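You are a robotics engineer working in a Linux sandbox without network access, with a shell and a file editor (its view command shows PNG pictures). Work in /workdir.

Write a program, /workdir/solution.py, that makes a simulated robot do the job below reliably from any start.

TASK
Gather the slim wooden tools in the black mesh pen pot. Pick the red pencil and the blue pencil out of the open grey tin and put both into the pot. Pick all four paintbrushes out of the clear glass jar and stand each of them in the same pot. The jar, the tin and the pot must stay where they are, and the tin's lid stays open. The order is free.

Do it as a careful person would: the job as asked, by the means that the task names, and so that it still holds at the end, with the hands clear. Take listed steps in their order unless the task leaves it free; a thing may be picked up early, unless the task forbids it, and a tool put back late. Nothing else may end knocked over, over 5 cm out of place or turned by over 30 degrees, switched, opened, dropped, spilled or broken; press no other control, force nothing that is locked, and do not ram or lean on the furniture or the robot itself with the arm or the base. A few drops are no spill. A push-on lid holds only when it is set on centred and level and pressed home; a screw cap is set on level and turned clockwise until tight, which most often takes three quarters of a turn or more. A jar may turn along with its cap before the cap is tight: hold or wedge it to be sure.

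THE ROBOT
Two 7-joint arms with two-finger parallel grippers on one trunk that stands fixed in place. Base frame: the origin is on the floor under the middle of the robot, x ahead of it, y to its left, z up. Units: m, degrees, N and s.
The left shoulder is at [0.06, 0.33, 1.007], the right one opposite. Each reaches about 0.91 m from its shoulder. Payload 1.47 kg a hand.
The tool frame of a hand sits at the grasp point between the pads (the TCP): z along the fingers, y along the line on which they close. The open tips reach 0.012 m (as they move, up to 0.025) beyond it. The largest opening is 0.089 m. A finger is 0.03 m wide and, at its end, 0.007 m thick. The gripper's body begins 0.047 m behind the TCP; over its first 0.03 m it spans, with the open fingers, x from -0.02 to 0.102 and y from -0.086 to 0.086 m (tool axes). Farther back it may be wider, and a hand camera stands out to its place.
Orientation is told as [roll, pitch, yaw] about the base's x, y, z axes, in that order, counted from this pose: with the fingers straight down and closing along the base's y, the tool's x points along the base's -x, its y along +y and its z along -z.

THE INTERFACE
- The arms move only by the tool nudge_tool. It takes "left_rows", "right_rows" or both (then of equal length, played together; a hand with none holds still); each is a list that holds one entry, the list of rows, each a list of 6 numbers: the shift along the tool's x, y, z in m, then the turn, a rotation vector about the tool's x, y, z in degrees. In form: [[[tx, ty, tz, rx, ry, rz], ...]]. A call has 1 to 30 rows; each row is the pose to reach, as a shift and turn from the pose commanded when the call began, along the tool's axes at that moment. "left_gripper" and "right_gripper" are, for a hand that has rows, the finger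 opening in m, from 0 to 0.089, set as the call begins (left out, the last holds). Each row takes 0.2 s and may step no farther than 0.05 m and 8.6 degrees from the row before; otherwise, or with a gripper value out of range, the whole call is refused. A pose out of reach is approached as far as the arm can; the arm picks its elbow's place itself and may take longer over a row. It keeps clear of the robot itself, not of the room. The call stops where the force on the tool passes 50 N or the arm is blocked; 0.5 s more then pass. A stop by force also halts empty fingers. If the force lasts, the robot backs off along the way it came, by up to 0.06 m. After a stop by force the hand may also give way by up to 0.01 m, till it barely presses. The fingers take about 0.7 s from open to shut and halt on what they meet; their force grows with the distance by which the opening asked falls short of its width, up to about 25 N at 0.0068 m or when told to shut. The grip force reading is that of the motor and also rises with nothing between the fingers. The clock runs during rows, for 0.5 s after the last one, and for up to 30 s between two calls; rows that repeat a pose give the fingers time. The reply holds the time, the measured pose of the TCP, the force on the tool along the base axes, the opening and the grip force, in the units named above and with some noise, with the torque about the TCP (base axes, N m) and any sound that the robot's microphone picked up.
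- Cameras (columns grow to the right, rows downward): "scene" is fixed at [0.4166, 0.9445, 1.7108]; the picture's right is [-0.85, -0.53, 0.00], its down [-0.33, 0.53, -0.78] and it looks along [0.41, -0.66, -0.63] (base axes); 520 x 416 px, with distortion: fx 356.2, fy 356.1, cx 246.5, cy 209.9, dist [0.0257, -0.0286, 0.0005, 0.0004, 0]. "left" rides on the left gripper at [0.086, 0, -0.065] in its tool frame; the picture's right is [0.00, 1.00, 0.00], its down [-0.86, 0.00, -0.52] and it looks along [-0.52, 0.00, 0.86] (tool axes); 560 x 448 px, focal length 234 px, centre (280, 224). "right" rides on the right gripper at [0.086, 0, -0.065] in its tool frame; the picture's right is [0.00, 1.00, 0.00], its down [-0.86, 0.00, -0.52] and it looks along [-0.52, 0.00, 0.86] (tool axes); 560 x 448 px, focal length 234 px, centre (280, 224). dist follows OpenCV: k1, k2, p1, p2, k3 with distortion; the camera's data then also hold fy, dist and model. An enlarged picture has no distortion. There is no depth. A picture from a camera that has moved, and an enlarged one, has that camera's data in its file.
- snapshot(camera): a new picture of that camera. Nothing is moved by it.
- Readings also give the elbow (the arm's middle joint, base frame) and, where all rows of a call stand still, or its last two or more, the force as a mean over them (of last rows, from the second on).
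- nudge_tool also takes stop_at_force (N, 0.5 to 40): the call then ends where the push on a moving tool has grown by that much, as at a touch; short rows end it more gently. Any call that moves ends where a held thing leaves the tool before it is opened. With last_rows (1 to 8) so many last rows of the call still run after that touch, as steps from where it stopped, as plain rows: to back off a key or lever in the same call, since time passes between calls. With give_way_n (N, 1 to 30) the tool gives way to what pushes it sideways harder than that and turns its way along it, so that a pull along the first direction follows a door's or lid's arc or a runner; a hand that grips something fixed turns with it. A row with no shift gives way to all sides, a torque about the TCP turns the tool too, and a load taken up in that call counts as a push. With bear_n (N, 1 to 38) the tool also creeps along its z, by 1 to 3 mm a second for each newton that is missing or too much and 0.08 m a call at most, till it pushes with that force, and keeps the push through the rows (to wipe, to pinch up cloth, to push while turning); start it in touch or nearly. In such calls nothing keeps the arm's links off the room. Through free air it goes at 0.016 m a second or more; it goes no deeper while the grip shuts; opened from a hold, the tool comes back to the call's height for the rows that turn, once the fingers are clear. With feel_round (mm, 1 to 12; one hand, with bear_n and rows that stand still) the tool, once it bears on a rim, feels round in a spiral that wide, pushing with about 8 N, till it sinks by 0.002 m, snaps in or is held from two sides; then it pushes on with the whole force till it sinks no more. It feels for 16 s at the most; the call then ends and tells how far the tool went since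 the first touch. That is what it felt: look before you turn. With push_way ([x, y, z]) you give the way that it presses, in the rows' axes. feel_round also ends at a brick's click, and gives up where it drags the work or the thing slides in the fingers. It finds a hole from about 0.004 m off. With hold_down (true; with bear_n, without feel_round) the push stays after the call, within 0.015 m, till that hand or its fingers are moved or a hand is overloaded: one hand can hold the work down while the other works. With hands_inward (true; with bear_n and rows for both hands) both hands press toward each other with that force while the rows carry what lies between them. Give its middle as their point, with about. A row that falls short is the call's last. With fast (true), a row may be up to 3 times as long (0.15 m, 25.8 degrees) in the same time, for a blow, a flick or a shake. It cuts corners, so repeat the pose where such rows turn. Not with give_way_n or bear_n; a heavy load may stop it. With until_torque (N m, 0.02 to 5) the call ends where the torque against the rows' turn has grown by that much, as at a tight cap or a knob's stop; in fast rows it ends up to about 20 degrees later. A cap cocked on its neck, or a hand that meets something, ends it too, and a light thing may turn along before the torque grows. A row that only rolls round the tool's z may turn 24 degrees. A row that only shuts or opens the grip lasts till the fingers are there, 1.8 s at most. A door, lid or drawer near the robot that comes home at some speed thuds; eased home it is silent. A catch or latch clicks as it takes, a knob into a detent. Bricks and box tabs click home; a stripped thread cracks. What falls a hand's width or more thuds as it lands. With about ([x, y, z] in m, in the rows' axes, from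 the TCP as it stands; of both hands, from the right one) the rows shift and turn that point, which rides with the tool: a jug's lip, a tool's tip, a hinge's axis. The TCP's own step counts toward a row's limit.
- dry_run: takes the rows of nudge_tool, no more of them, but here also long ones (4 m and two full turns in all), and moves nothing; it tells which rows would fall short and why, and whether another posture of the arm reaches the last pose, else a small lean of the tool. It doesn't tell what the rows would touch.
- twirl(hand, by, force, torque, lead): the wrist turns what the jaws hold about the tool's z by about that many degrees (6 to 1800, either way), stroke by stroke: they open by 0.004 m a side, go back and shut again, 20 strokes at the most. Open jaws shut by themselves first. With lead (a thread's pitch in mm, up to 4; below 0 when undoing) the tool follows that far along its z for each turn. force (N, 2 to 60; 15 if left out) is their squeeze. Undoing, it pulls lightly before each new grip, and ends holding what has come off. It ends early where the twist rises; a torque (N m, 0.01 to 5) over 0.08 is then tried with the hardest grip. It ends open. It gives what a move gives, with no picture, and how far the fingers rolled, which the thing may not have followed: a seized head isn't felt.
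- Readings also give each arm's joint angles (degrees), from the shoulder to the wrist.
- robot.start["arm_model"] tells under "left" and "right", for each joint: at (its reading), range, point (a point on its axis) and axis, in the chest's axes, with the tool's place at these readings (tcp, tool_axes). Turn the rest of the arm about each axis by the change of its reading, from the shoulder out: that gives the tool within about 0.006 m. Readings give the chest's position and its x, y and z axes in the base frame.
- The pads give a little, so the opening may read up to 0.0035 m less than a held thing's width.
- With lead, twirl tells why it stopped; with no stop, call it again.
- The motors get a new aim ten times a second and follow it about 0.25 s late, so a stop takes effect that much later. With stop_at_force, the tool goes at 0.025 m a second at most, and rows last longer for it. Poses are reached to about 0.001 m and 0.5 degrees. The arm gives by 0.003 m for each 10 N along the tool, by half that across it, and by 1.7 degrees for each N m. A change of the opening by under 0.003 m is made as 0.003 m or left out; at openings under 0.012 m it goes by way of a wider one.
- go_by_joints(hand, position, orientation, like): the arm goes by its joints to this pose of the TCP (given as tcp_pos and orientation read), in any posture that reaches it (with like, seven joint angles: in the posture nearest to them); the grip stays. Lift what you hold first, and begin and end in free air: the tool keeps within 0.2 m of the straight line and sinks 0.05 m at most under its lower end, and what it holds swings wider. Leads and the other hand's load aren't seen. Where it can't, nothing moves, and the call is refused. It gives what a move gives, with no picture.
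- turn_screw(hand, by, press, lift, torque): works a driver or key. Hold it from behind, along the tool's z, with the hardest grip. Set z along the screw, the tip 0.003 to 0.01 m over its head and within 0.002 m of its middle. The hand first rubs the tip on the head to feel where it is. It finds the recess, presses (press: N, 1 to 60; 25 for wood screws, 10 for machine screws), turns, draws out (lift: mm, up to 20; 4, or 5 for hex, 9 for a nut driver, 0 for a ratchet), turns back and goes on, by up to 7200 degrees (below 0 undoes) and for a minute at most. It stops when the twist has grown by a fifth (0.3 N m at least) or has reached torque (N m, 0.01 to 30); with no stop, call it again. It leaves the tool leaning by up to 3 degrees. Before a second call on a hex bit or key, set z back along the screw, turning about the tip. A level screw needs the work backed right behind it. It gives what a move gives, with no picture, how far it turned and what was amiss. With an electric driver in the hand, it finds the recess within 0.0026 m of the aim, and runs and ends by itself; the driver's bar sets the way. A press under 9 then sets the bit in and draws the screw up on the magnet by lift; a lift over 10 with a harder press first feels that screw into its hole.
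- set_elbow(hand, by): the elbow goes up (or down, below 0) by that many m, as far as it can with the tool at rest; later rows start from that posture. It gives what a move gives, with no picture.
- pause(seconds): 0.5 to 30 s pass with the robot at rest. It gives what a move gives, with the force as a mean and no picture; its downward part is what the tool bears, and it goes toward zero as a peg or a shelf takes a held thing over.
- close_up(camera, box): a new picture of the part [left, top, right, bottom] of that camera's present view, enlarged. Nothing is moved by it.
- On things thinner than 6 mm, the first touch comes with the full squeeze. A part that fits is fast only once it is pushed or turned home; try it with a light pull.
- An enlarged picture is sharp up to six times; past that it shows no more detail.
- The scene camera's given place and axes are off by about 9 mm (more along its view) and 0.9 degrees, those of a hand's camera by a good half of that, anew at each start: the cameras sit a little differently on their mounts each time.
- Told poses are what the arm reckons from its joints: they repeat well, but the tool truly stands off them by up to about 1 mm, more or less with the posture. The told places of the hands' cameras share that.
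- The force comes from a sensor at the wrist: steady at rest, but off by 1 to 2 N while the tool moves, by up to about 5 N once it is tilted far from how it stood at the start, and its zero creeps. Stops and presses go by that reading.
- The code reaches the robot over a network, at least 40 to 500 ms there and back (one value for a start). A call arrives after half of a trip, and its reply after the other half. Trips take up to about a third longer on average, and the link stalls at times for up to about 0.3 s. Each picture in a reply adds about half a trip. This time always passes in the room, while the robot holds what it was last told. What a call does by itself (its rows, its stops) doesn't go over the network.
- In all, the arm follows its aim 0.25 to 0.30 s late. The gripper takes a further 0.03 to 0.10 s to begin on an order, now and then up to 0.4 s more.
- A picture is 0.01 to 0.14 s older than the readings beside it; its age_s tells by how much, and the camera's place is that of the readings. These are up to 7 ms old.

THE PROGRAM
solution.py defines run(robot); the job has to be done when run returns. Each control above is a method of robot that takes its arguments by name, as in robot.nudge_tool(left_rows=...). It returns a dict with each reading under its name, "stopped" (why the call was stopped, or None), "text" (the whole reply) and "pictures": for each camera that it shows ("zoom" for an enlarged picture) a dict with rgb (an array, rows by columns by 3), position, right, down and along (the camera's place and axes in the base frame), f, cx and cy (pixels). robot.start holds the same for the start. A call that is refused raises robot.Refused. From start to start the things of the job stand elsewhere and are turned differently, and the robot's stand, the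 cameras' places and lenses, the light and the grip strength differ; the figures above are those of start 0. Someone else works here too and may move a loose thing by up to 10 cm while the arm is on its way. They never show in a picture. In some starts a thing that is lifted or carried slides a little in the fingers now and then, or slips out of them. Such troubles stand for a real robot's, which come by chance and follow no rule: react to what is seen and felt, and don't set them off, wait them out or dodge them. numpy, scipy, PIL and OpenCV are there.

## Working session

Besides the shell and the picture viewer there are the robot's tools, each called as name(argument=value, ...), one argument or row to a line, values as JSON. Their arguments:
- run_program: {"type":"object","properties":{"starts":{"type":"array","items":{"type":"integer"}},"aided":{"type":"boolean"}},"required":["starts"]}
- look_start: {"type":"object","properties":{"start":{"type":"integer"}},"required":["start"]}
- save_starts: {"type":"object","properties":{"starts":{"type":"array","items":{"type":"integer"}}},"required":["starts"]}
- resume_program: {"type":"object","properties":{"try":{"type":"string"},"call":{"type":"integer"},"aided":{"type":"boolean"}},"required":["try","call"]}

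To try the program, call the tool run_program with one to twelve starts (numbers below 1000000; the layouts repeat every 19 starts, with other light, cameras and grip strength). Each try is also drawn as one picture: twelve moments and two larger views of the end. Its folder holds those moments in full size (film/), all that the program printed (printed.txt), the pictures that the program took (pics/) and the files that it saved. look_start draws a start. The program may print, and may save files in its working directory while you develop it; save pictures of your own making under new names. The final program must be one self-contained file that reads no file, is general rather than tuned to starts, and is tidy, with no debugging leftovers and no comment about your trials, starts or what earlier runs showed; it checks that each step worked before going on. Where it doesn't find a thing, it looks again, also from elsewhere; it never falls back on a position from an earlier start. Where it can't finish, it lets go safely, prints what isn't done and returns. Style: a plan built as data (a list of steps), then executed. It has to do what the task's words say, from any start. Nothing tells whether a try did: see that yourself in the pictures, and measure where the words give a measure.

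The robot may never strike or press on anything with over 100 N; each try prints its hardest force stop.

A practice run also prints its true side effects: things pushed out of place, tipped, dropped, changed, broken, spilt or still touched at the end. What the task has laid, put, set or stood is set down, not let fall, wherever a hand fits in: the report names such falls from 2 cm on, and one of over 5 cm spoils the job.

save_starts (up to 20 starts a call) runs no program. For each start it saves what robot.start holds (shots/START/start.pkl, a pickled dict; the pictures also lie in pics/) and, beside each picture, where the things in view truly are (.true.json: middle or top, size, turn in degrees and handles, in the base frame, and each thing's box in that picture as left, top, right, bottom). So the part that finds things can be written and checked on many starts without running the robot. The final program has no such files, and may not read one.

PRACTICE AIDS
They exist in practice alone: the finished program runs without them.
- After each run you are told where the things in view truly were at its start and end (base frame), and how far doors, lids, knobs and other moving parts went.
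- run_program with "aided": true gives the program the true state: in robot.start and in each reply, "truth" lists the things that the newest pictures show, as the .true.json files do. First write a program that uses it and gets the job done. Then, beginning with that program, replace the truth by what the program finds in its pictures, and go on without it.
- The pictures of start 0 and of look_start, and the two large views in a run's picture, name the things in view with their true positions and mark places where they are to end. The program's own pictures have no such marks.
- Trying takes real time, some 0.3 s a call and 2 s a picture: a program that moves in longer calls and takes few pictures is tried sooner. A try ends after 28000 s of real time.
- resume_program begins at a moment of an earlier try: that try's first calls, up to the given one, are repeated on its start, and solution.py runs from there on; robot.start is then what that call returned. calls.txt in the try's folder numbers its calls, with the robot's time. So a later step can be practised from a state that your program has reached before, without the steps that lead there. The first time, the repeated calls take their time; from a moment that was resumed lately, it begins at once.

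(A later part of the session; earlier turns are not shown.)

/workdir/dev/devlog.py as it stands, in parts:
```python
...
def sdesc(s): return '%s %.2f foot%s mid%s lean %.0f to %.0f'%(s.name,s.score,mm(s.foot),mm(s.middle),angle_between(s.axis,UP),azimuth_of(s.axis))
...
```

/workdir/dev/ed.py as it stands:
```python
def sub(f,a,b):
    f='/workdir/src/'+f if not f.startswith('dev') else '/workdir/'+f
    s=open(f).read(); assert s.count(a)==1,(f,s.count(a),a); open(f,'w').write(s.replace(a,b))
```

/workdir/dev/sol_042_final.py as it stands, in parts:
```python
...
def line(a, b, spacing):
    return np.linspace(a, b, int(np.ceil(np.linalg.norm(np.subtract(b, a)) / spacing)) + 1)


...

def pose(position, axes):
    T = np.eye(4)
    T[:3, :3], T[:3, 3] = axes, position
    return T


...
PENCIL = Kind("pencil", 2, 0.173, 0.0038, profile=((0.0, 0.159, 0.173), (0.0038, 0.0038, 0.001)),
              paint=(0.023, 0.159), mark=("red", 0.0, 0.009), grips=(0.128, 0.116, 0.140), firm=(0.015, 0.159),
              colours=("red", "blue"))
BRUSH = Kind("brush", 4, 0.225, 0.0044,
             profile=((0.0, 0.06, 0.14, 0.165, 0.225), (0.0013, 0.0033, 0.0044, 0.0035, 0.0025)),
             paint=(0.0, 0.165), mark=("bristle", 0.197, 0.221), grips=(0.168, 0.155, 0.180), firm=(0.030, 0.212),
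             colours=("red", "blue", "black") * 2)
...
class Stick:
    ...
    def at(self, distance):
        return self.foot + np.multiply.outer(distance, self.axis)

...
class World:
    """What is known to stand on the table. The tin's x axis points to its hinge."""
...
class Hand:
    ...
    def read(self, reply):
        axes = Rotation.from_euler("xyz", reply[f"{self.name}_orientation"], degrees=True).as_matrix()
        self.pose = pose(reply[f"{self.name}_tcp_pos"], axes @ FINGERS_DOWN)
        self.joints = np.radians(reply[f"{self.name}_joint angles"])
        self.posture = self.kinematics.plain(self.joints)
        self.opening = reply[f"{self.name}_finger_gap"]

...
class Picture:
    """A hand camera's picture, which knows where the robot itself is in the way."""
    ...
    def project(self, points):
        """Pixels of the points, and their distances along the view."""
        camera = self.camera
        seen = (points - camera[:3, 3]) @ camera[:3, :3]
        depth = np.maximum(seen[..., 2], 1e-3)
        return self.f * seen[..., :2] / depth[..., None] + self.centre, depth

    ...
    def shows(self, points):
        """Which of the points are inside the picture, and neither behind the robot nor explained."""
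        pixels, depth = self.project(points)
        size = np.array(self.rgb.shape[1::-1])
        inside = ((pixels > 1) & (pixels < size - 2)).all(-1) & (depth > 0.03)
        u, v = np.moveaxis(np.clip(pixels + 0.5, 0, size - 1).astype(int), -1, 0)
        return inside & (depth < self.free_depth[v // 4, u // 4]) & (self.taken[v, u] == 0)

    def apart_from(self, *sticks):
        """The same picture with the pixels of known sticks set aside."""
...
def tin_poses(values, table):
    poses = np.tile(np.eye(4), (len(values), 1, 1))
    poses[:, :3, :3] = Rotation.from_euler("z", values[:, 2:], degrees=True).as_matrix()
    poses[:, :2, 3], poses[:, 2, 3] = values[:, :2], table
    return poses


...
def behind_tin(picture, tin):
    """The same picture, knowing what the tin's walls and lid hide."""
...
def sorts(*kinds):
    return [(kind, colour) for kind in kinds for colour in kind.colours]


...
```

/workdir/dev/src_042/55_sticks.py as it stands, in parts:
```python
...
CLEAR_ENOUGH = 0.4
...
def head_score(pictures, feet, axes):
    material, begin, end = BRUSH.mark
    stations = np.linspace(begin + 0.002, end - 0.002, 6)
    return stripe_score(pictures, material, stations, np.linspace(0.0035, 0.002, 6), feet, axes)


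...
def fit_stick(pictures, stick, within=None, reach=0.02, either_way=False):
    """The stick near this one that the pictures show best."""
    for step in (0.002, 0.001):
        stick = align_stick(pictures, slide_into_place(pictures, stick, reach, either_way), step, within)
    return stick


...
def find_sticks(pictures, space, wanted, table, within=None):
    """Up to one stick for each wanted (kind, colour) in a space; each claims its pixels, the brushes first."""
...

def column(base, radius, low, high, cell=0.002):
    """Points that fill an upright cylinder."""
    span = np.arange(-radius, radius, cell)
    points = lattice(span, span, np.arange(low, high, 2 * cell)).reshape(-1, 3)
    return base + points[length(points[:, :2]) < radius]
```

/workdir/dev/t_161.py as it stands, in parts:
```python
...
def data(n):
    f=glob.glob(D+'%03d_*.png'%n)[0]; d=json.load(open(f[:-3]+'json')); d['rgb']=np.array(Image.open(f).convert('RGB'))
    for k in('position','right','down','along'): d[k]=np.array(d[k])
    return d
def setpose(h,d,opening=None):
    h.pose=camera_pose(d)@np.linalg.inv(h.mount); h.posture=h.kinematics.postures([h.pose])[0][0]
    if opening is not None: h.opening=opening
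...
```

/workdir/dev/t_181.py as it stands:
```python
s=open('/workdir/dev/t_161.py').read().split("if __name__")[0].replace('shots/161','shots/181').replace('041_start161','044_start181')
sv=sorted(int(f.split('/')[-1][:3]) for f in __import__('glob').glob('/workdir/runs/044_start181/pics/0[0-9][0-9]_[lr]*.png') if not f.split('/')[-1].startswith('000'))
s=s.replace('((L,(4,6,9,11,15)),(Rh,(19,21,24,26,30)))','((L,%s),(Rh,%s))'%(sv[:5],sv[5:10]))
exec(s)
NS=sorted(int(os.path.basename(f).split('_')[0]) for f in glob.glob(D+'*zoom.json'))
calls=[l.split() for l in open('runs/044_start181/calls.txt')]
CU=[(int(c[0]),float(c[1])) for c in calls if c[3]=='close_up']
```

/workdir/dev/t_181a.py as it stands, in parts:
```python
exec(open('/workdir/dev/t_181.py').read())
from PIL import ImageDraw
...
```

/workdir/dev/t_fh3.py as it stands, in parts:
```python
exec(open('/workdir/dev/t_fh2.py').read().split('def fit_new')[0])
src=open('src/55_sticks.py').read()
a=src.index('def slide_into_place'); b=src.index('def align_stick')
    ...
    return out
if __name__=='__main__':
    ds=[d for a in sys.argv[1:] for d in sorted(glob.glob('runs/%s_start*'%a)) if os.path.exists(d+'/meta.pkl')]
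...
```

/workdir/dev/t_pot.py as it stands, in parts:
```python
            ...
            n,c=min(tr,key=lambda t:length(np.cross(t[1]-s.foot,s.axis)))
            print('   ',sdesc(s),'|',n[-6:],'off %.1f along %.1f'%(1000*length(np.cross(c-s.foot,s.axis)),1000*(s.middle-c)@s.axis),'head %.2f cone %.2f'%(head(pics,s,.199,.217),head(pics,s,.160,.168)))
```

View /workdir/dev/m.png

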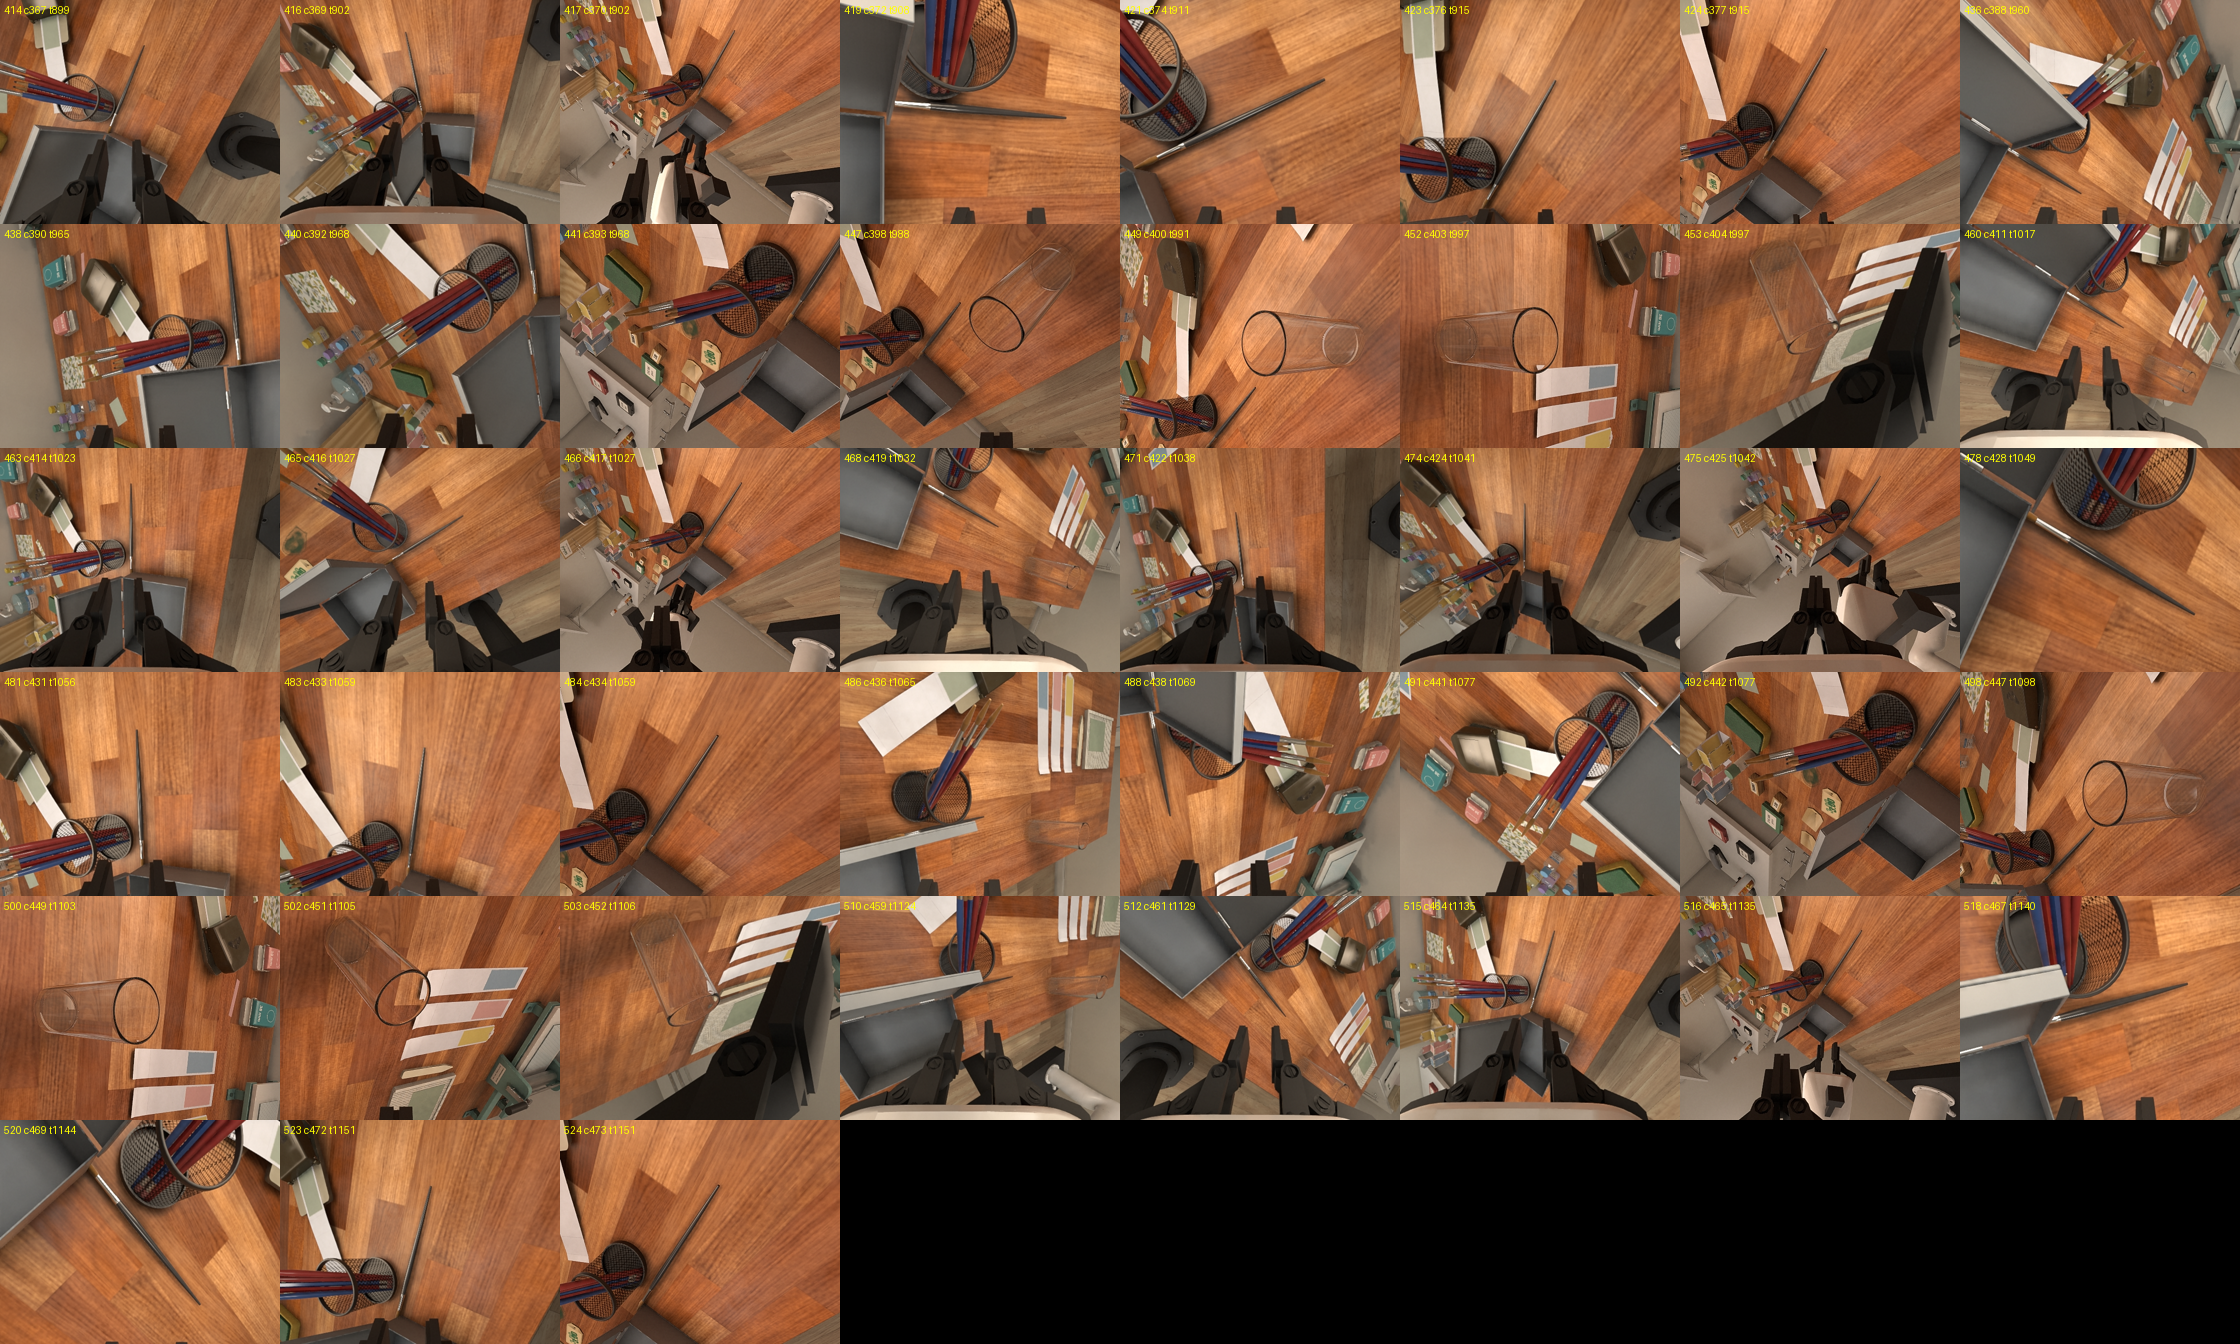

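```bash
cd /workdir && python3 - <<'EOF'
exec(open('dev/ed.py').read())
sub('55_sticks.py','''def column(base,''','''def brush_by_handle(pictures, shaft):
    """The brush whose handle this shaft is, if its head is out of sight; as a list of one or none."""
    stick = fit_stick(pictures, replace(shaft, kind=BRUSH), None, 0.09, True)
    head_in_sight = np.mean([p.shows(stick.at(line(*BRUSH.mark[1:], 0.003))) for p in pictures])
    return [stick] if stick.score > 1.5 * CLEAR_ENOUGH and head_in_sight < 0.5 else []


def column(base,''')
EOF
cat > dev/t_181b.py <<'EOF'
exec(open('/workdir/dev/t_181.py').read())
pot=np.array([.747,.133,table]); jar=np.array([.625,-.21,table]); tin=tin_poses(np.array([[.621,.27,-1.]]),table)[0]
def pics_of(ns):
    dl=[data(n) for n in ns]; out=[]
    post=dl[-1]['position']
    hl,ho=(L,Rh) if post[1]<0 else (Rh,L)
    setpose(ho,dl[-1],0.022)
    for d in dl:
        h=ho if d is dl[-1] else hl
        setpose(h,d,0.022); out.append(Picture(d,h,0.33 if h is hl else 0.42))
    return out
potted=tuple(find_sticks([behind_tin(p,tin) for p in pics_of((436,438,440,441))],column(pot,0.11,0.03,0.22),sorts(PENCIL,BRUSH),table))
W=World(table,pot,jar,tin,potted); W=replace(W,sticks=tuple(W.potted))
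for s in W.sticks: print(sdesc(s))
def un(ps): return [behind_tin(p.apart_from(*W.sticks),tin) for p in ps]
# groups of four pictures that end with the posted hand's picture
groups=[NS[i-3:i+1] for i in range(3,len(NS)) if NS[i]==NS[i-1]+1 and NS[i]>415 and NS[i-1]>NS[i-2]+1 and NS[i-2]>NS[i-3]+1]
if __name__=='__main__':
  print(len(groups))
  n=0
  for g in groups:
    d=data(g[0])
    ps=pics_of(g); c=np.array([.69,.07,table])
    if d['f']<420 or not all(p.project(c[None])[0].min()>60 and p.project(c[None])[0].max()<480 for p in ps[:3]): continue
    n+=1
    if n>14: break
    ps=un(ps); space=column(c,0.155,0.004,0.14,0.0025)
    shaft=find_sticks(ps,space,[(PENCIL,'black')],table); b=find_sticks(ps,space,[(BRUSH,'black')],table)
    print(g,'brush:',[sdesc(s) for s in b])
    for s in shaft:
        st=fit_stick(ps,replace(s,kind=BRUSH),None,0.09,True)
        print('     by handle',sdesc(st),'head in sight %.2f'%np.mean([p.shows(st.at(line(*BRUSH.mark[1:],0.003))) for p in ps]),'head %.2f'%head_score(ps,st.foot[None],st.axis[None])[0])
EOF
time python3 dev/t_181b.py
```

```text
0.8004593622981013
blue brush 1.18 foot[711, 135, 805] mid[772, 152, 899] lean 34 to 16
red brush 0.88 foot[718, 113, 805] mid[778, 122, 900] lean 32 to 9
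red brush 1.06 foot[715, 118, 805] mid[778, 131, 898] lean 34 to 12
blue pencil 0.95 foot[715, 122, 805] mid[762, 134, 877] lean 35 to 14
red pencil 0.96 foot[714, 130, 804] mid[755, 138, 881] lean 28 to 11
174
[419, 421, 423, 424] brush: ['black brush 0.85 foot[706, -30, 801] mid[701, 83, 804] lean 88 to 93']
     by handle black brush 0.85 foot[706, -30, 802] mid[701, 82, 805] lean 88 to 93 head in sight 0.69 head 0.38
[478, 481, 483, 484] brush: []
     by handle black brush 0.83 foot[691, -30, 799] mid[691, 83, 796] lean 91 to 90 head in sight 0.64 head 0.18
[518, 520, 523, 524] brush: ['black brush 0.93 foot[690, -29, 799] mid[689, 83, 802] lean 89 to 91']
     by handle black brush 0.93 foot[690, -29, 800] mid[689, 83, 802] lean 89 to 91 head in sight 0.44 head 0.34
[571, 573, 575, 576] brush: []
     by handle black brush 0.85 foot[658, -25, 796] mid[673, 87, 799] lean 89 to 82 head in sight 0.33 head 0.19
[587, 589, 591, 592] brush: ['black brush 0.92 foot[656, -29, 804] mid[671, 82, 805] lean 89 to 82']
     by handle black brush 0.92 foot[657, -28, 796] mid[672, 83, 798] lean 89 to 82 head in sight 0.47 head 0.24
[638, 641, 643, 644] brush: []
     by handle black brush 0.89 foot[657, -29, 800] mid[672, 82, 802] lean 89 to 82 head in sight 0.50 head 0.23
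[655, 657, 659, 660] brush: ['black brush 0.80 foot[656, -28, 803] mid[671, 84, 804] lean 90 to 82']
     by handle black brush 0.79 foot[657, -27, 800] mid[672, 85, 803] lean 88 to 82 head in sight 0.64 head 0.27
[685, 687, 690, 691] brush: ['black brush 0.90 foot[656, -29, 802] mid[671, 83, 805] lean 89 to 82']
     by handle black brush 0.86 foot[656, -29, 803] mid[672, 82, 803] lean 90 to 82 head in sight 0.56 head 0.28
[737, 739, 741, 742] brush: []
     by handle black brush 0.87 foot[654, -27, 802] mid[671, 84, 805] lean 89 to 82 head in sight 0.47 head 0.22
[760, 762, 764, 765] brush: []
     by handle black brush 0.85 foot[656, -27, 797] mid[672, 85, 799] lean 89 to 82 head in sight 0.36 head 0.14
[800, 803, 805, 806] brush: []
     by handle black brush 0.66 foot[681, 135, 799] mid[663, 24, 800] lean 90 to -99 head in sight 1.00 head 0.00
[818, 821, 823, 824] brush: []
     by handle black brush 0.86 foot[656, -28, 799] mid[672, 83, 802] lean 89 to 82 head in sight 0.58 head 0.15
[859, 861, 864, 865] brush: ['black brush 0.90 foot[654, -28, 803] mid[670, 83, 806] lean 89 to 82']
     by handle black brush 0.85 foot[655, -26, 802] mid[672, 85, 800] lean 91 to 81 head in sight 0.47 head 0.25
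[910, 913, 915, 916] brush: []
     by handle black brush 0.68 foot[681, 139, 794] mid[665, 28, 797] lean 89 to -98 head in sight 1.00 head 0.00
real	0m20.549s
user	0m27.182s
sys	0m0.456s
```

```bash
cd /workdir; cmp solution.py dev/sol_042_final.py && echo same; wc -l solution.py src/*; diff -r src dev/src_042
```

```text
same
  1994 solution.py
    14 src/00_head.py
   166 src/10_geometry.py
   234 src/20_world.py
   272 src/30_hand.py
   209 src/40_picture.py
   162 src/50_find.py
   201 src/55_sticks.py
   316 src/60_choose.py
   436 src/70_job.py
  4004 total
diff -r src/55_sticks.py dev/src_042/55_sticks.py
190,196d189
< def brush_by_handle(pictures, shaft):
<     """The brush whose handle this shaft is, if its head is out of sight; as a list of one or none."""
<     stick = fit_stick(pictures, replace(shaft, kind=BRUSH), None, 0.09, True)
<     head_in_sight = np.mean([p.shows(stick.at(line(*BRUSH.mark[1:], 0.003))) for p in pictures])
<     return [stick] if stick.score > 1.5 * CLEAR_ENOUGH and head_in_sight < 0.5 else []
< 
< 
```

```bash
cd /workdir; cat src/70_job.py
```

```text
# ---------------------------------------------------------------- the job

HIGHEST_TABLE = 0.82
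SURVEY = [(0.52, 0.20, 0, 0, 150), (0.60, 0.16, 0, 0, 90), (0.62, 0.24, 0, 25, 0),   # x, y, heading, tilt, spin
          (0.58, 0.20, 0, 0, -90), (0.50, 0.27, -80, 40, 0)]
RIM_CLEAR_ENOUGH, TIN_CLEAR_ENOUGH = 0.2, 0.5
LIES_FLAT = 0.6   # a pencil that fits the tin's floor worse than this leans on something
ELSEWHERE = np.array([[0.03, 0.0, 0], [0.03, -0.24, 0], [0.22, -0.10, 0],   # where to search, from a tool's vessel:
                      [0.03, -0.52, 0], [0.22, -0.38, 0], [0.08, 0.22, 0]])   # ahead, outward, up
AWKWARD = 10   # the cost of a grasp from which on more room is made for it first
TRIES = 16


def outline(base, radius, height):
    return np.vstack([ring(base, radius / 2, 8), ring(base + UP * height, radius, 8)])


def sorts(*kinds):
    return [(kind, colour) for kind in kinds for colour in kind.colours]


class Job:
    """The robot's two hands and what it knows of the table."""

    def __init__(self, robot):
        self.robot = robot
        self.hands = left, right = Hand(robot, "left"), Hand(robot, "right")
        left.other, right.other = right, left
        self.world = World(table=HIGHEST_TABLE)
        self.surveyed = False
        self.lost = []        # tools that are not accounted for, where they last were
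        self.setbacks = 0     # in the present step
        self.tried = []       # the poses in which a hand went for a tool in the present step
        self.failed_placings = 0   # with the present grip

    # ---- looking

    def nearer_hand(self, point):
        return min(self.hands, key=lambda hand: length(hand.kinematics.shoulder - point))

    def park(self, hand):
        if not hand.parked:
            hand.travel(self.world, hand.rest)

    def bring(self, hand, goal, *onward):
        """Takes a hand to the goal, and the other one away if it is in the way there or of the poses after it."""
        poses = [goal, *onward]
        crowded = hand.room_from_other(poses, hand.kinematics.postures(poses)[0]).min() < MARGIN
        if crowded or not hand.try_travel(self.world, goal):
            self.park(hand.other)
            hand.travel(self.world, goal)

    def post(self, hand):
        """Has a hand watch the pot from the side, out of the other hand's way."""
        target = self.world.pot + UP * 0.15
        azimuth, sight = azimuth_of(target - lookout(hand, self.world)), target - hand.camera[:3, 3]
        in_line = hand.faces(target) and angle_between(sight * [1, 1, 0], level(azimuth)) < 18
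        if hand.held or (in_line and 0.36 < length(sight) < 0.5):
            return
        if not hand.other.held:
            self.park(hand.other)
        if not hand.go_and_see(self.world, target, azimuth, 32, 0.40):
            raise Trouble(f"the {hand.name} hand finds no place to watch the pot from")

    def look(self, hand, target, points, elevation, sides):
        """Enlarged pictures of the points from several sides, and from other sides after each setback."""
        self.post(hand.other)
        bearing, pictures = azimuth_of(target - hand.kinematics.shoulder) + (0, 20, -20)[self.setbacks % 3], []
        for side in sides:
            if hand.go_and_see(self.world, target, bearing - side * hand.side, elevation, 0.32):
                pictures.append(hand.picture(points))
        if len(pictures) < 2:
            raise Trouble(f"the {hand.name} hand finds no places to look from")
        return pictures + ([hand.other.picture(points)] if hand.other.faces(target) else [])

    def unexplained(self, pictures):
        """The pictures less what the tin hides and what the known tools account for."""
        log("looked", pictures)
        return [behind_tin(p.apart_from(*self.world.sticks), self.world.tin) for p in pictures]

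    def not_there(self, name):
        self.surveyed = False
        return Trouble(f"the {name} is not where it was")

    def look_into(self, hand, name, score, radius):
        """Finds the pot or the jar anew: its base, and the pictures of it."""
        base = getattr(self.world, name)
        for _ in range(2):
            pictures = self.look(hand, base + UP * 0.14, outline(base, radius, TALLEST - 0.02), 45, (60, 15, -30))
            found, clarity = find_vessel(pictures, score, self.world.table, around(base, 0.11), 0.003)
            log("vessel", score, found, clarity)
            if clarity < RIM_CLEAR_ENOUGH:
                raise self.not_there(name)
            base, moved = found, length(found - base)
            if moved < 0.035:
                break
        return base, pictures

    def look_at_pot(self, hand):
        base, pictures = self.look_into(hand, "pot", pot_score, 0.10)
        self.world = replace(self.world.without(*self.world.potted), pot=base)
        found = find_sticks(self.unexplained(pictures), column(base, 0.11, 0.03, 0.22), sorts(PENCIL, BRUSH), base[2])
        log("sticks", "pot", found)
        self.world = self.world.plus(*filter(self.world.in_pot, found))

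    def look_at_jar(self):
        base, pictures = self.look_into(self.nearer_hand(self.world.jar), "jar", jar_score, 0.08)
        self.world = replace(self.world.without(*filter(self.world.in_jar, self.world.sticks)), jar=base)
        found = find_sticks(self.unexplained(pictures), column(base, 0.065, 0.02, 0.24), sorts(BRUSH), base[2])
        log("sticks", "jar", found)
        self.world = self.world.plus(*filter(self.world.in_jar, found))

    def look_at_tin(self):
        world, centre = self.world, self.world.tin[:3, 3]
        pictures = self.look(self.nearer_hand(centre), centre, outline(centre, 0.15, 0.06), 66, (65, -65))
        tin, clarity = refine_tin(pictures, world.tin, 0.009)
        log("vessel", refine_tin, tin[:3, 3], clarity)
        if clarity < TIN_CLEAR_ENOUGH:
            raise self.not_there("tin")
        self.world = replace(world.without(*filter(world.in_tin, world.sticks)), tin=tin)
        floor = plan_grid(world.floor(centre) + PENCIL.radius, 0.001, around(centre, 0.11)).reshape(-1, 3)
        found = find_sticks(self.unexplained(pictures), floor, sorts(PENCIL), world.table, UP)
        log("sticks", "tin", found)
        self.world = self.world.plus(*[s for s in found if self.world.in_tin(s) and s.score > LIES_FLAT])

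    def look_around(self, points, wanted):
        """Looks for loose tools that lie or lean anywhere among these points."""
        base = np.r_[points.mean(0)[:2], self.world.table]
        pictures = self.look(self.nearer_hand(base), base, points, 62, (60, 0, -60))
        space = column(base, length((points - base)[:, :2]).max(), 0.004, 0.14, 0.0025)
        found = find_sticks(self.unexplained(pictures), space, wanted, base[2])
        log("sticks", "around", found)
        return [s for s in found if not self.world.in_pot(s)]

    def search(self, kind, colours, place):
        """Looks for a stray tool around a place: from afar for any painted shaft, then from close by for the tool."""
        shafts = [(PENCIL, colour) for colour in dict.fromkeys(colours)]
        for shaft in self.look_around(ring(np.r_[place[:2], self.world.table], 0.24, 8), shafts):
            for stick in self.look_around(shaft.at(np.array([-0.07, 0.24])), [(kind, shaft.colour)]):
                self.world = self.world.plus(stick)
                return

    def survey(self):
        """Finds the table and the three vessels, and what is in the jar and the pot."""
        pictures, elsewhere = [], 0.03 * (self.setbacks % 3)
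        for hand in self.hands:
            self.park(hand.other)
            for x, y, heading, tilt, spin in SURVEY:
                spot = [x - elsewhere, (y + elsewhere) * hand.side, 1.16 + elsewhere]
                hand.travel(self.world, pointing(spot, heading * hand.side, tilt, spin * hand.side))
                pictures.append(hand.picture())
        table = calibrate(self.hands, pictures)
        for hand in self.hands:
            hand.cast = colour_cast([p for p in pictures if p.hand is hand], table)
        pot, pot_clarity = find_vessel(pictures, pot_score, table, BENCH, 0.005)
        potted = tuple(self.world.potted and self.world.with_pot_at(pot).potted)   # they would pass for the jar's bunch
        jar, jar_clarity = (self.world.jar, 1.0) if potted else find_bunch(pictures, table)
        tin, tin_clarity = find_tin(pictures, table)
        log("survey", table, pot, pot_clarity, jar, jar_clarity, tin, tin_clarity)
        if pot_clarity < 0.1 or jar_clarity < 0.03 or tin_clarity < 0.25:
            raise Trouble("the pot, the jar and the tin are not all seen")
        self.world, self.surveyed = World(table, pot, jar, tin, potted), True
        self.look_at_jar()
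        self.look_at_pot(self.nearer_hand(pot))

    # ---- taking a tool

    def aim_at(self, grasp):
        """Makes sure by the hand's own picture that the stick has not been moved; returns the grasp, corrected."""
        world, hand, stick, sideways = self.world, grasp.hand, grasp.stick, grasp.pose[:3, 1]
        pictures = [behind_tin(hand.picture(stick.at(line(0, stick.kind.length, 0.05))), world.tin)]
        seen = align_stick(pictures, stick, 0.002, np.cross(sideways, stick.axis))
        grip = (grasp.pose[:3, 3] - stick.foot) @ stick.axis
        off = (seen.at(grip) - stick.at(grip)) @ sideways
        log("aim", seen, off, 0)
        if seen.score > 0.3 and abs(off) < 0.005:
            return replace(grasp, pose=shifted(grasp.pose, off * sideways))
        if world.in_jar(stick):   # seen from its end a brush shows poorly, but the jar's rim then shows well
            base, clarity = find_vessel(pictures, jar_score, world.table, around(world.jar, 0.03), 0.002)
            log("vessel", jar_score, base, clarity)
            if clarity > RIM_CLEAR_ENOUGH and length(base - world.jar) < 0.006:
                return grasp
        raise Trouble(f"the {stick.name} has been moved")

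    def roll(self, stick):
        """Rolls a lying stick away from what hems it in, if there is a way; tells whether there was."""
        rolling = best_rolling(self.hands, self.world, stick, self.tried)
        if rolling is None:
            return False
        reach, stroke = rolling
        log("raking", reach)
        hand = reach.hand
        self.tried.append(reach.pose)
        self.park(hand.other)
        hand.travel(self.world, reach.back(APPROACH))
        hand.way_back = hand.aim
        hand.set_opening(0.0)
        hand.go_straight(reach.back(0.006), 0.01, stop_at_force=6)
        log("stroke", mm(stroke))
        if hand.touch(reach.back(-0.004)):
            down = (-UP @ hand.aim[:3, :3]).tolist()
            hand.play(straight([hand.aim, shifted(hand.aim, stroke)], 0.001), bear_n=2.0, push_way=down)
            hand.aim = hand.pose
        hand.way_back = shifted(hand.aim, -APPROACH * hand.aim[:3, 2])
        hand.back_out()
        return True

    def make_room(self, sticks, urgent):
        """Moves one of these sticks to where it is easier to take, if there is a way; tells whether there was."""
        if any(self.roll(stick) for stick in sticks):
            return True
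        grasp = any_grasp(self.hands, self.world, sticks, self.tried) if urgent else None
        if grasp:
            self.take(grasp)
            self.lay_down(grasp.hand)
        return grasp is not None

    def take(self, grasp):
        """Grips a stick and draws it clear."""
        log("grasp", grasp)
        hand, stick, lift = grasp.hand, grasp.stick, way_out(self.world, grasp.stick)
        self.tried.append(grasp.pose)
        self.post(hand.other)
        self.bring(hand, grasp.back(grasp.approach), grasp.pose, shifted(grasp.pose, lift))
        self.aim_at(grasp)
        hand.way_back = hand.aim
        hand.go_straight(grasp.back(NEAR), opening=WIDE)
        grasp = self.aim_at(grasp)
        if lowest_point(grasp.pose[None])[0] < self.world.floor(grasp.pose[:3, 3]) + 0.001:
            hand.go_straight(grasp.back(0.005), 0.01, stop_at_force=6)
            hand.touch(grasp.back(-0.005))
            hand.play([shifted(hand.aim, -0.0005 * UP)] * 2)
        else:
            hand.go_straight(grasp.pose, 0.01, stop_at_force=6)
        hand.set_opening(0.0)
        radius = np.interp((hand.pose[:3, 3] - stick.foot) @ stick.axis, *stick.kind.profile)
        if not min(1.4 * radius, 1.1 * stick.kind.radius) < hand.opening < 2.6 * stick.kind.radius:
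            if hand.opening > EMPTY:
                hand.set_opening(max(WIDE, hand.opening + 0.006))
            raise Trouble(f"the fingers did not close on the {stick.name} alone")
        hand.held, self.world, self.failed_placings = grasp.held, self.world.without(stick), 0
        hand.way_back = shifted(hand.aim, lift)
        hand.go_straight(hand.way_back, 0.015)
        hand.way_back = None

    # ---- standing it in the pot

    def check_load(self, hand, slide):
        """Measures where the pot stands and how the held stick lies in the fingers."""
        world, load = self.world, hand.held.moved(hand.pose)
        points = np.vstack([outline(world.pot, 0.07, POT_HEIGHT), ring(load.top, 0.03, 4), ring(load.foot, 0.05, 4)])
        pictures = [behind_tin(eye.picture(points), world.tin) for eye in (hand.other, hand)]
        base, clarity = find_vessel(pictures, pot_score, world.table, around(world.pot, 0.11), 0.003)
        world = world.with_pot_at(base)
        held = fit_in_hand(pictures[0], hand, slide, world.sticks)
        log("load", hand, held, base, clarity)
        if clarity < RIM_CLEAR_ENOUGH / 2 or held.score < CLEAR_ENOUGH:
            raise Trouble("the pot and the held tool are not both seen")
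        self.world, hand.held = world, held

    def place(self, hand):
        """Lowers the held stick into the pot until it stands there, and lets go."""
        places = slots(self.world, hand.held)[6 * self.failed_placings:]
        planned = next(placings(hand, self.world, hand.held, places), None)
        if planned is None:
            raise Trouble(f"there is no way to stand the {hand.held.name} in the pot")
        log("placing", planned)
        pot = self.world.pot
        self.bring(hand, planned.over_rim(HOVER), planned.pose, planned.back(RETREAT))
        self.post(hand.other)
        hand.way_back = hand.aim
        stages = (0.05, lambda reach: reach.over_rim(0.012), 0.01), (0.015, lambda reach: reach.pose, 0.002)
        for slide, lower_to, row in stages:
            self.check_load(hand, slide)
            if length(self.world.pot - pot) > 0.012 or length(hand.held.foot - planned.held.foot) > 0.025:
                raise Trouble("the pot or the held tool has moved")
            goal = lower_to(planned.corrected(hand.held, self.world.pot - pot))
            hand.play(straight([hand.aim, goal], row) + [goal], stop_at_force=4)
            if hand.opening < EMPTY:
                raise Trouble(f"the {hand.held.name} slipped out")
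        self.check_load(hand, 0.0)
        stick = hand.held.moved(hand.pose)
        if not self.world.in_pot(stick) or stick.foot[2] > self.world.table + POT_FLOOR + 0.02:
            raise Trouble(f"the {stick.name} did not go down into the pot")
        before = len(self.world.potted)
        self.let_go(hand)
        self.look_at_pot(hand)
        if len(self.world.potted) > before:
            self.lost.pop(0)

    def lose(self, hand):
        """Notes where a stick left a hand."""
        self.lost, hand.held = [hand.held.moved(hand.pose)] + self.lost, None

    def let_go(self, hand):
        """Opens the fingers and draws them straight back."""
        self.lose(hand)
        hand.way_back = shifted(hand.aim, -RETREAT * hand.aim[:3, 2])
        hand.set_opening(LOOSE)
        hand.back_out()

    def lay_down(self, hand):
        """Lays the held stick on the free table, from where it can be taken anew; failing that, on what is under it."""
        self.park(hand.other)
        goals = layings(hand, self.world)[:5]
        reached = (goal for goal in goals if hand.try_travel(self.world, shifted(goal, 0.05 * UP)))
        goal = next(reached, shifted(hand.aim, (self.world.table - hand.aim[2, 3]) * UP))
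        hand.play(straight([hand.aim, goal], 0.005), stop_at_force=4)
        self.let_go(hand)

    # ---- the steps

    def take_stock(self, kind, expected):
        """Finds anew the tools of the kind that are not in the pot; this many are expected."""
        strays = list(filter(self.world.astray, self.world.outside(kind)))
        self.world, self.lost = self.world.without(*strays), strays + self.lost
        self.look_at_tin() if kind is PENCIL else self.look_at_jar()
        for stick in self.lost[:3]:
            if stick.kind is kind and len(self.world.outside(kind)) < expected:
                self.search(kind, [stick.colour], stick.middle)
        if self.world.missing(kind) and not self.world.outside(kind):
            home = self.world.tin[:3, 3] if kind is PENCIL else self.world.jar
            self.search(kind, kind.colours, home + ELSEWHERE[self.setbacks % len(ELSEWHERE)] * [1, np.sign(home[1]), 1])
        if not self.world.missing(kind):
            self.lost = [stick for stick in self.lost if stick.kind is not kind]

    def fetch(self, sticks):
        """Takes the handiest of these sticks; returns the hand."""
        if not sticks:
            raise Trouble("it is not seen")
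        grasp = best_grasp(self.hands, self.world, sticks, self.tried)
        made_room = (grasp is None or grasp.cost > AWKWARD) and self.make_room(sticks, grasp is None)
        if made_room or grasp is None:
            raise Trouble(f"there was no room to take the {sticks[0].name}")
        self.take(grasp)
        return grasp.hand

    def gather(self, kind, count):
        """Sees to it that this many tools of the kind stand in the pot."""
        hand = next((hand for hand in self.hands if hand.held), None)
        if hand and (self.failed_placings >= 3 or not self.surveyed):
            self.lay_down(hand)
            hand = None
        if not self.surveyed:
            self.survey()
        elif self.setbacks:
            self.look_at_pot(hand.other if hand else self.nearer_hand(self.world.pot))
        if not hand:
            self.take_stock(kind, kind.count - count + 1)
        if hand or not self.gathered(kind, count):
            self.place(hand or self.fetch(self.world.outside(kind)))

    def gather_rest(self):
        """Goes for whatever the last look into the pot showed to be lacking."""
        for kind in (PENCIL, BRUSH):
            if not self.gathered(kind, kind.count):
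                self.gather(kind, kind.count)

    def withdraw(self):
        """Leaves both hands empty and clear of the things."""
        for hand in self.hands:
            if hand.held:
                self.lay_down(hand)
        for hand in self.hands[::(-1) ** self.setbacks]:
            self.park(hand)

    # ---- the checks

    def knows_the_table(self):
        return self.surveyed

    def gathered(self, kind, count):
        potted = sum(s.kind is kind for s in self.world.potted)
        return potted >= count and len(self.world.outside(kind)) <= kind.count - count

    def all_gathered(self):
        return all(self.gathered(kind, kind.count) for kind in (PENCIL, BRUSH))

    def withdrawn(self):
        return all(hand.parked and not hand.held for hand in self.hands)

    # ---- doing a step

    def recover(self):
        """After a setback, brings the hands out into free air; a tool that is still held stays held."""
        self.setbacks += 1
        for hand in self.hands:
            if hand.held and hand.opening < EMPTY:
                self.lose(hand)
            self.failed_placings += bool(hand.held)
            hand.back_out()

    def attempt(self, step):
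        """Tries a step until its check holds; tells whether it came to that."""
        log("step", step.title, self)
        self.setbacks, self.tried = 0, []
        while self.setbacks < TRIES:
            try:
                step.action(self, *step.arguments)
                if step.check(self, *step.arguments):
                    return True
                raise Trouble("the result is not seen")
            except (Trouble, self.robot.Refused, ValueError) as trouble:
                log("TROUBLE", trouble)
                print(f"Setback in trying to {step.title}: {trouble}")
                self.recover()
        return False


@dataclass(frozen=True)
class Step:
    title: str
    action: Callable
    check: Callable
    arguments: tuple = ()


PLAN = [
    Step("find the pot, the jar and the tin", Job.survey, Job.knows_the_table),
    Step("put the first pencil into the pot", Job.gather, Job.gathered, (PENCIL, 1)),
    Step("put the second pencil into the pot", Job.gather, Job.gathered, (PENCIL, 2)),
    Step("stand the first paintbrush in the pot", Job.gather, Job.gathered, (BRUSH, 1)),
    Step("stand the second paintbrush in the pot", Job.gather, Job.gathered, (BRUSH, 2)),
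    Step("stand the third paintbrush in the pot", Job.gather, Job.gathered, (BRUSH, 3)),
    Step("stand the fourth paintbrush in the pot", Job.gather, Job.gathered, (BRUSH, 4)),
    Step("see all six tools stand in the pot", Job.gather_rest, Job.all_gathered),
    Step("take the hands away", Job.withdraw, Job.withdrawn),
]


def run(robot):
    job = Job(robot)
    given_up = [step for step in PLAN if not job.attempt(step)]
    for step in given_up:
        if not step.check(job, *step.arguments):   # a later step may have made up for it
            print(f"Not done: {step.title}")
```

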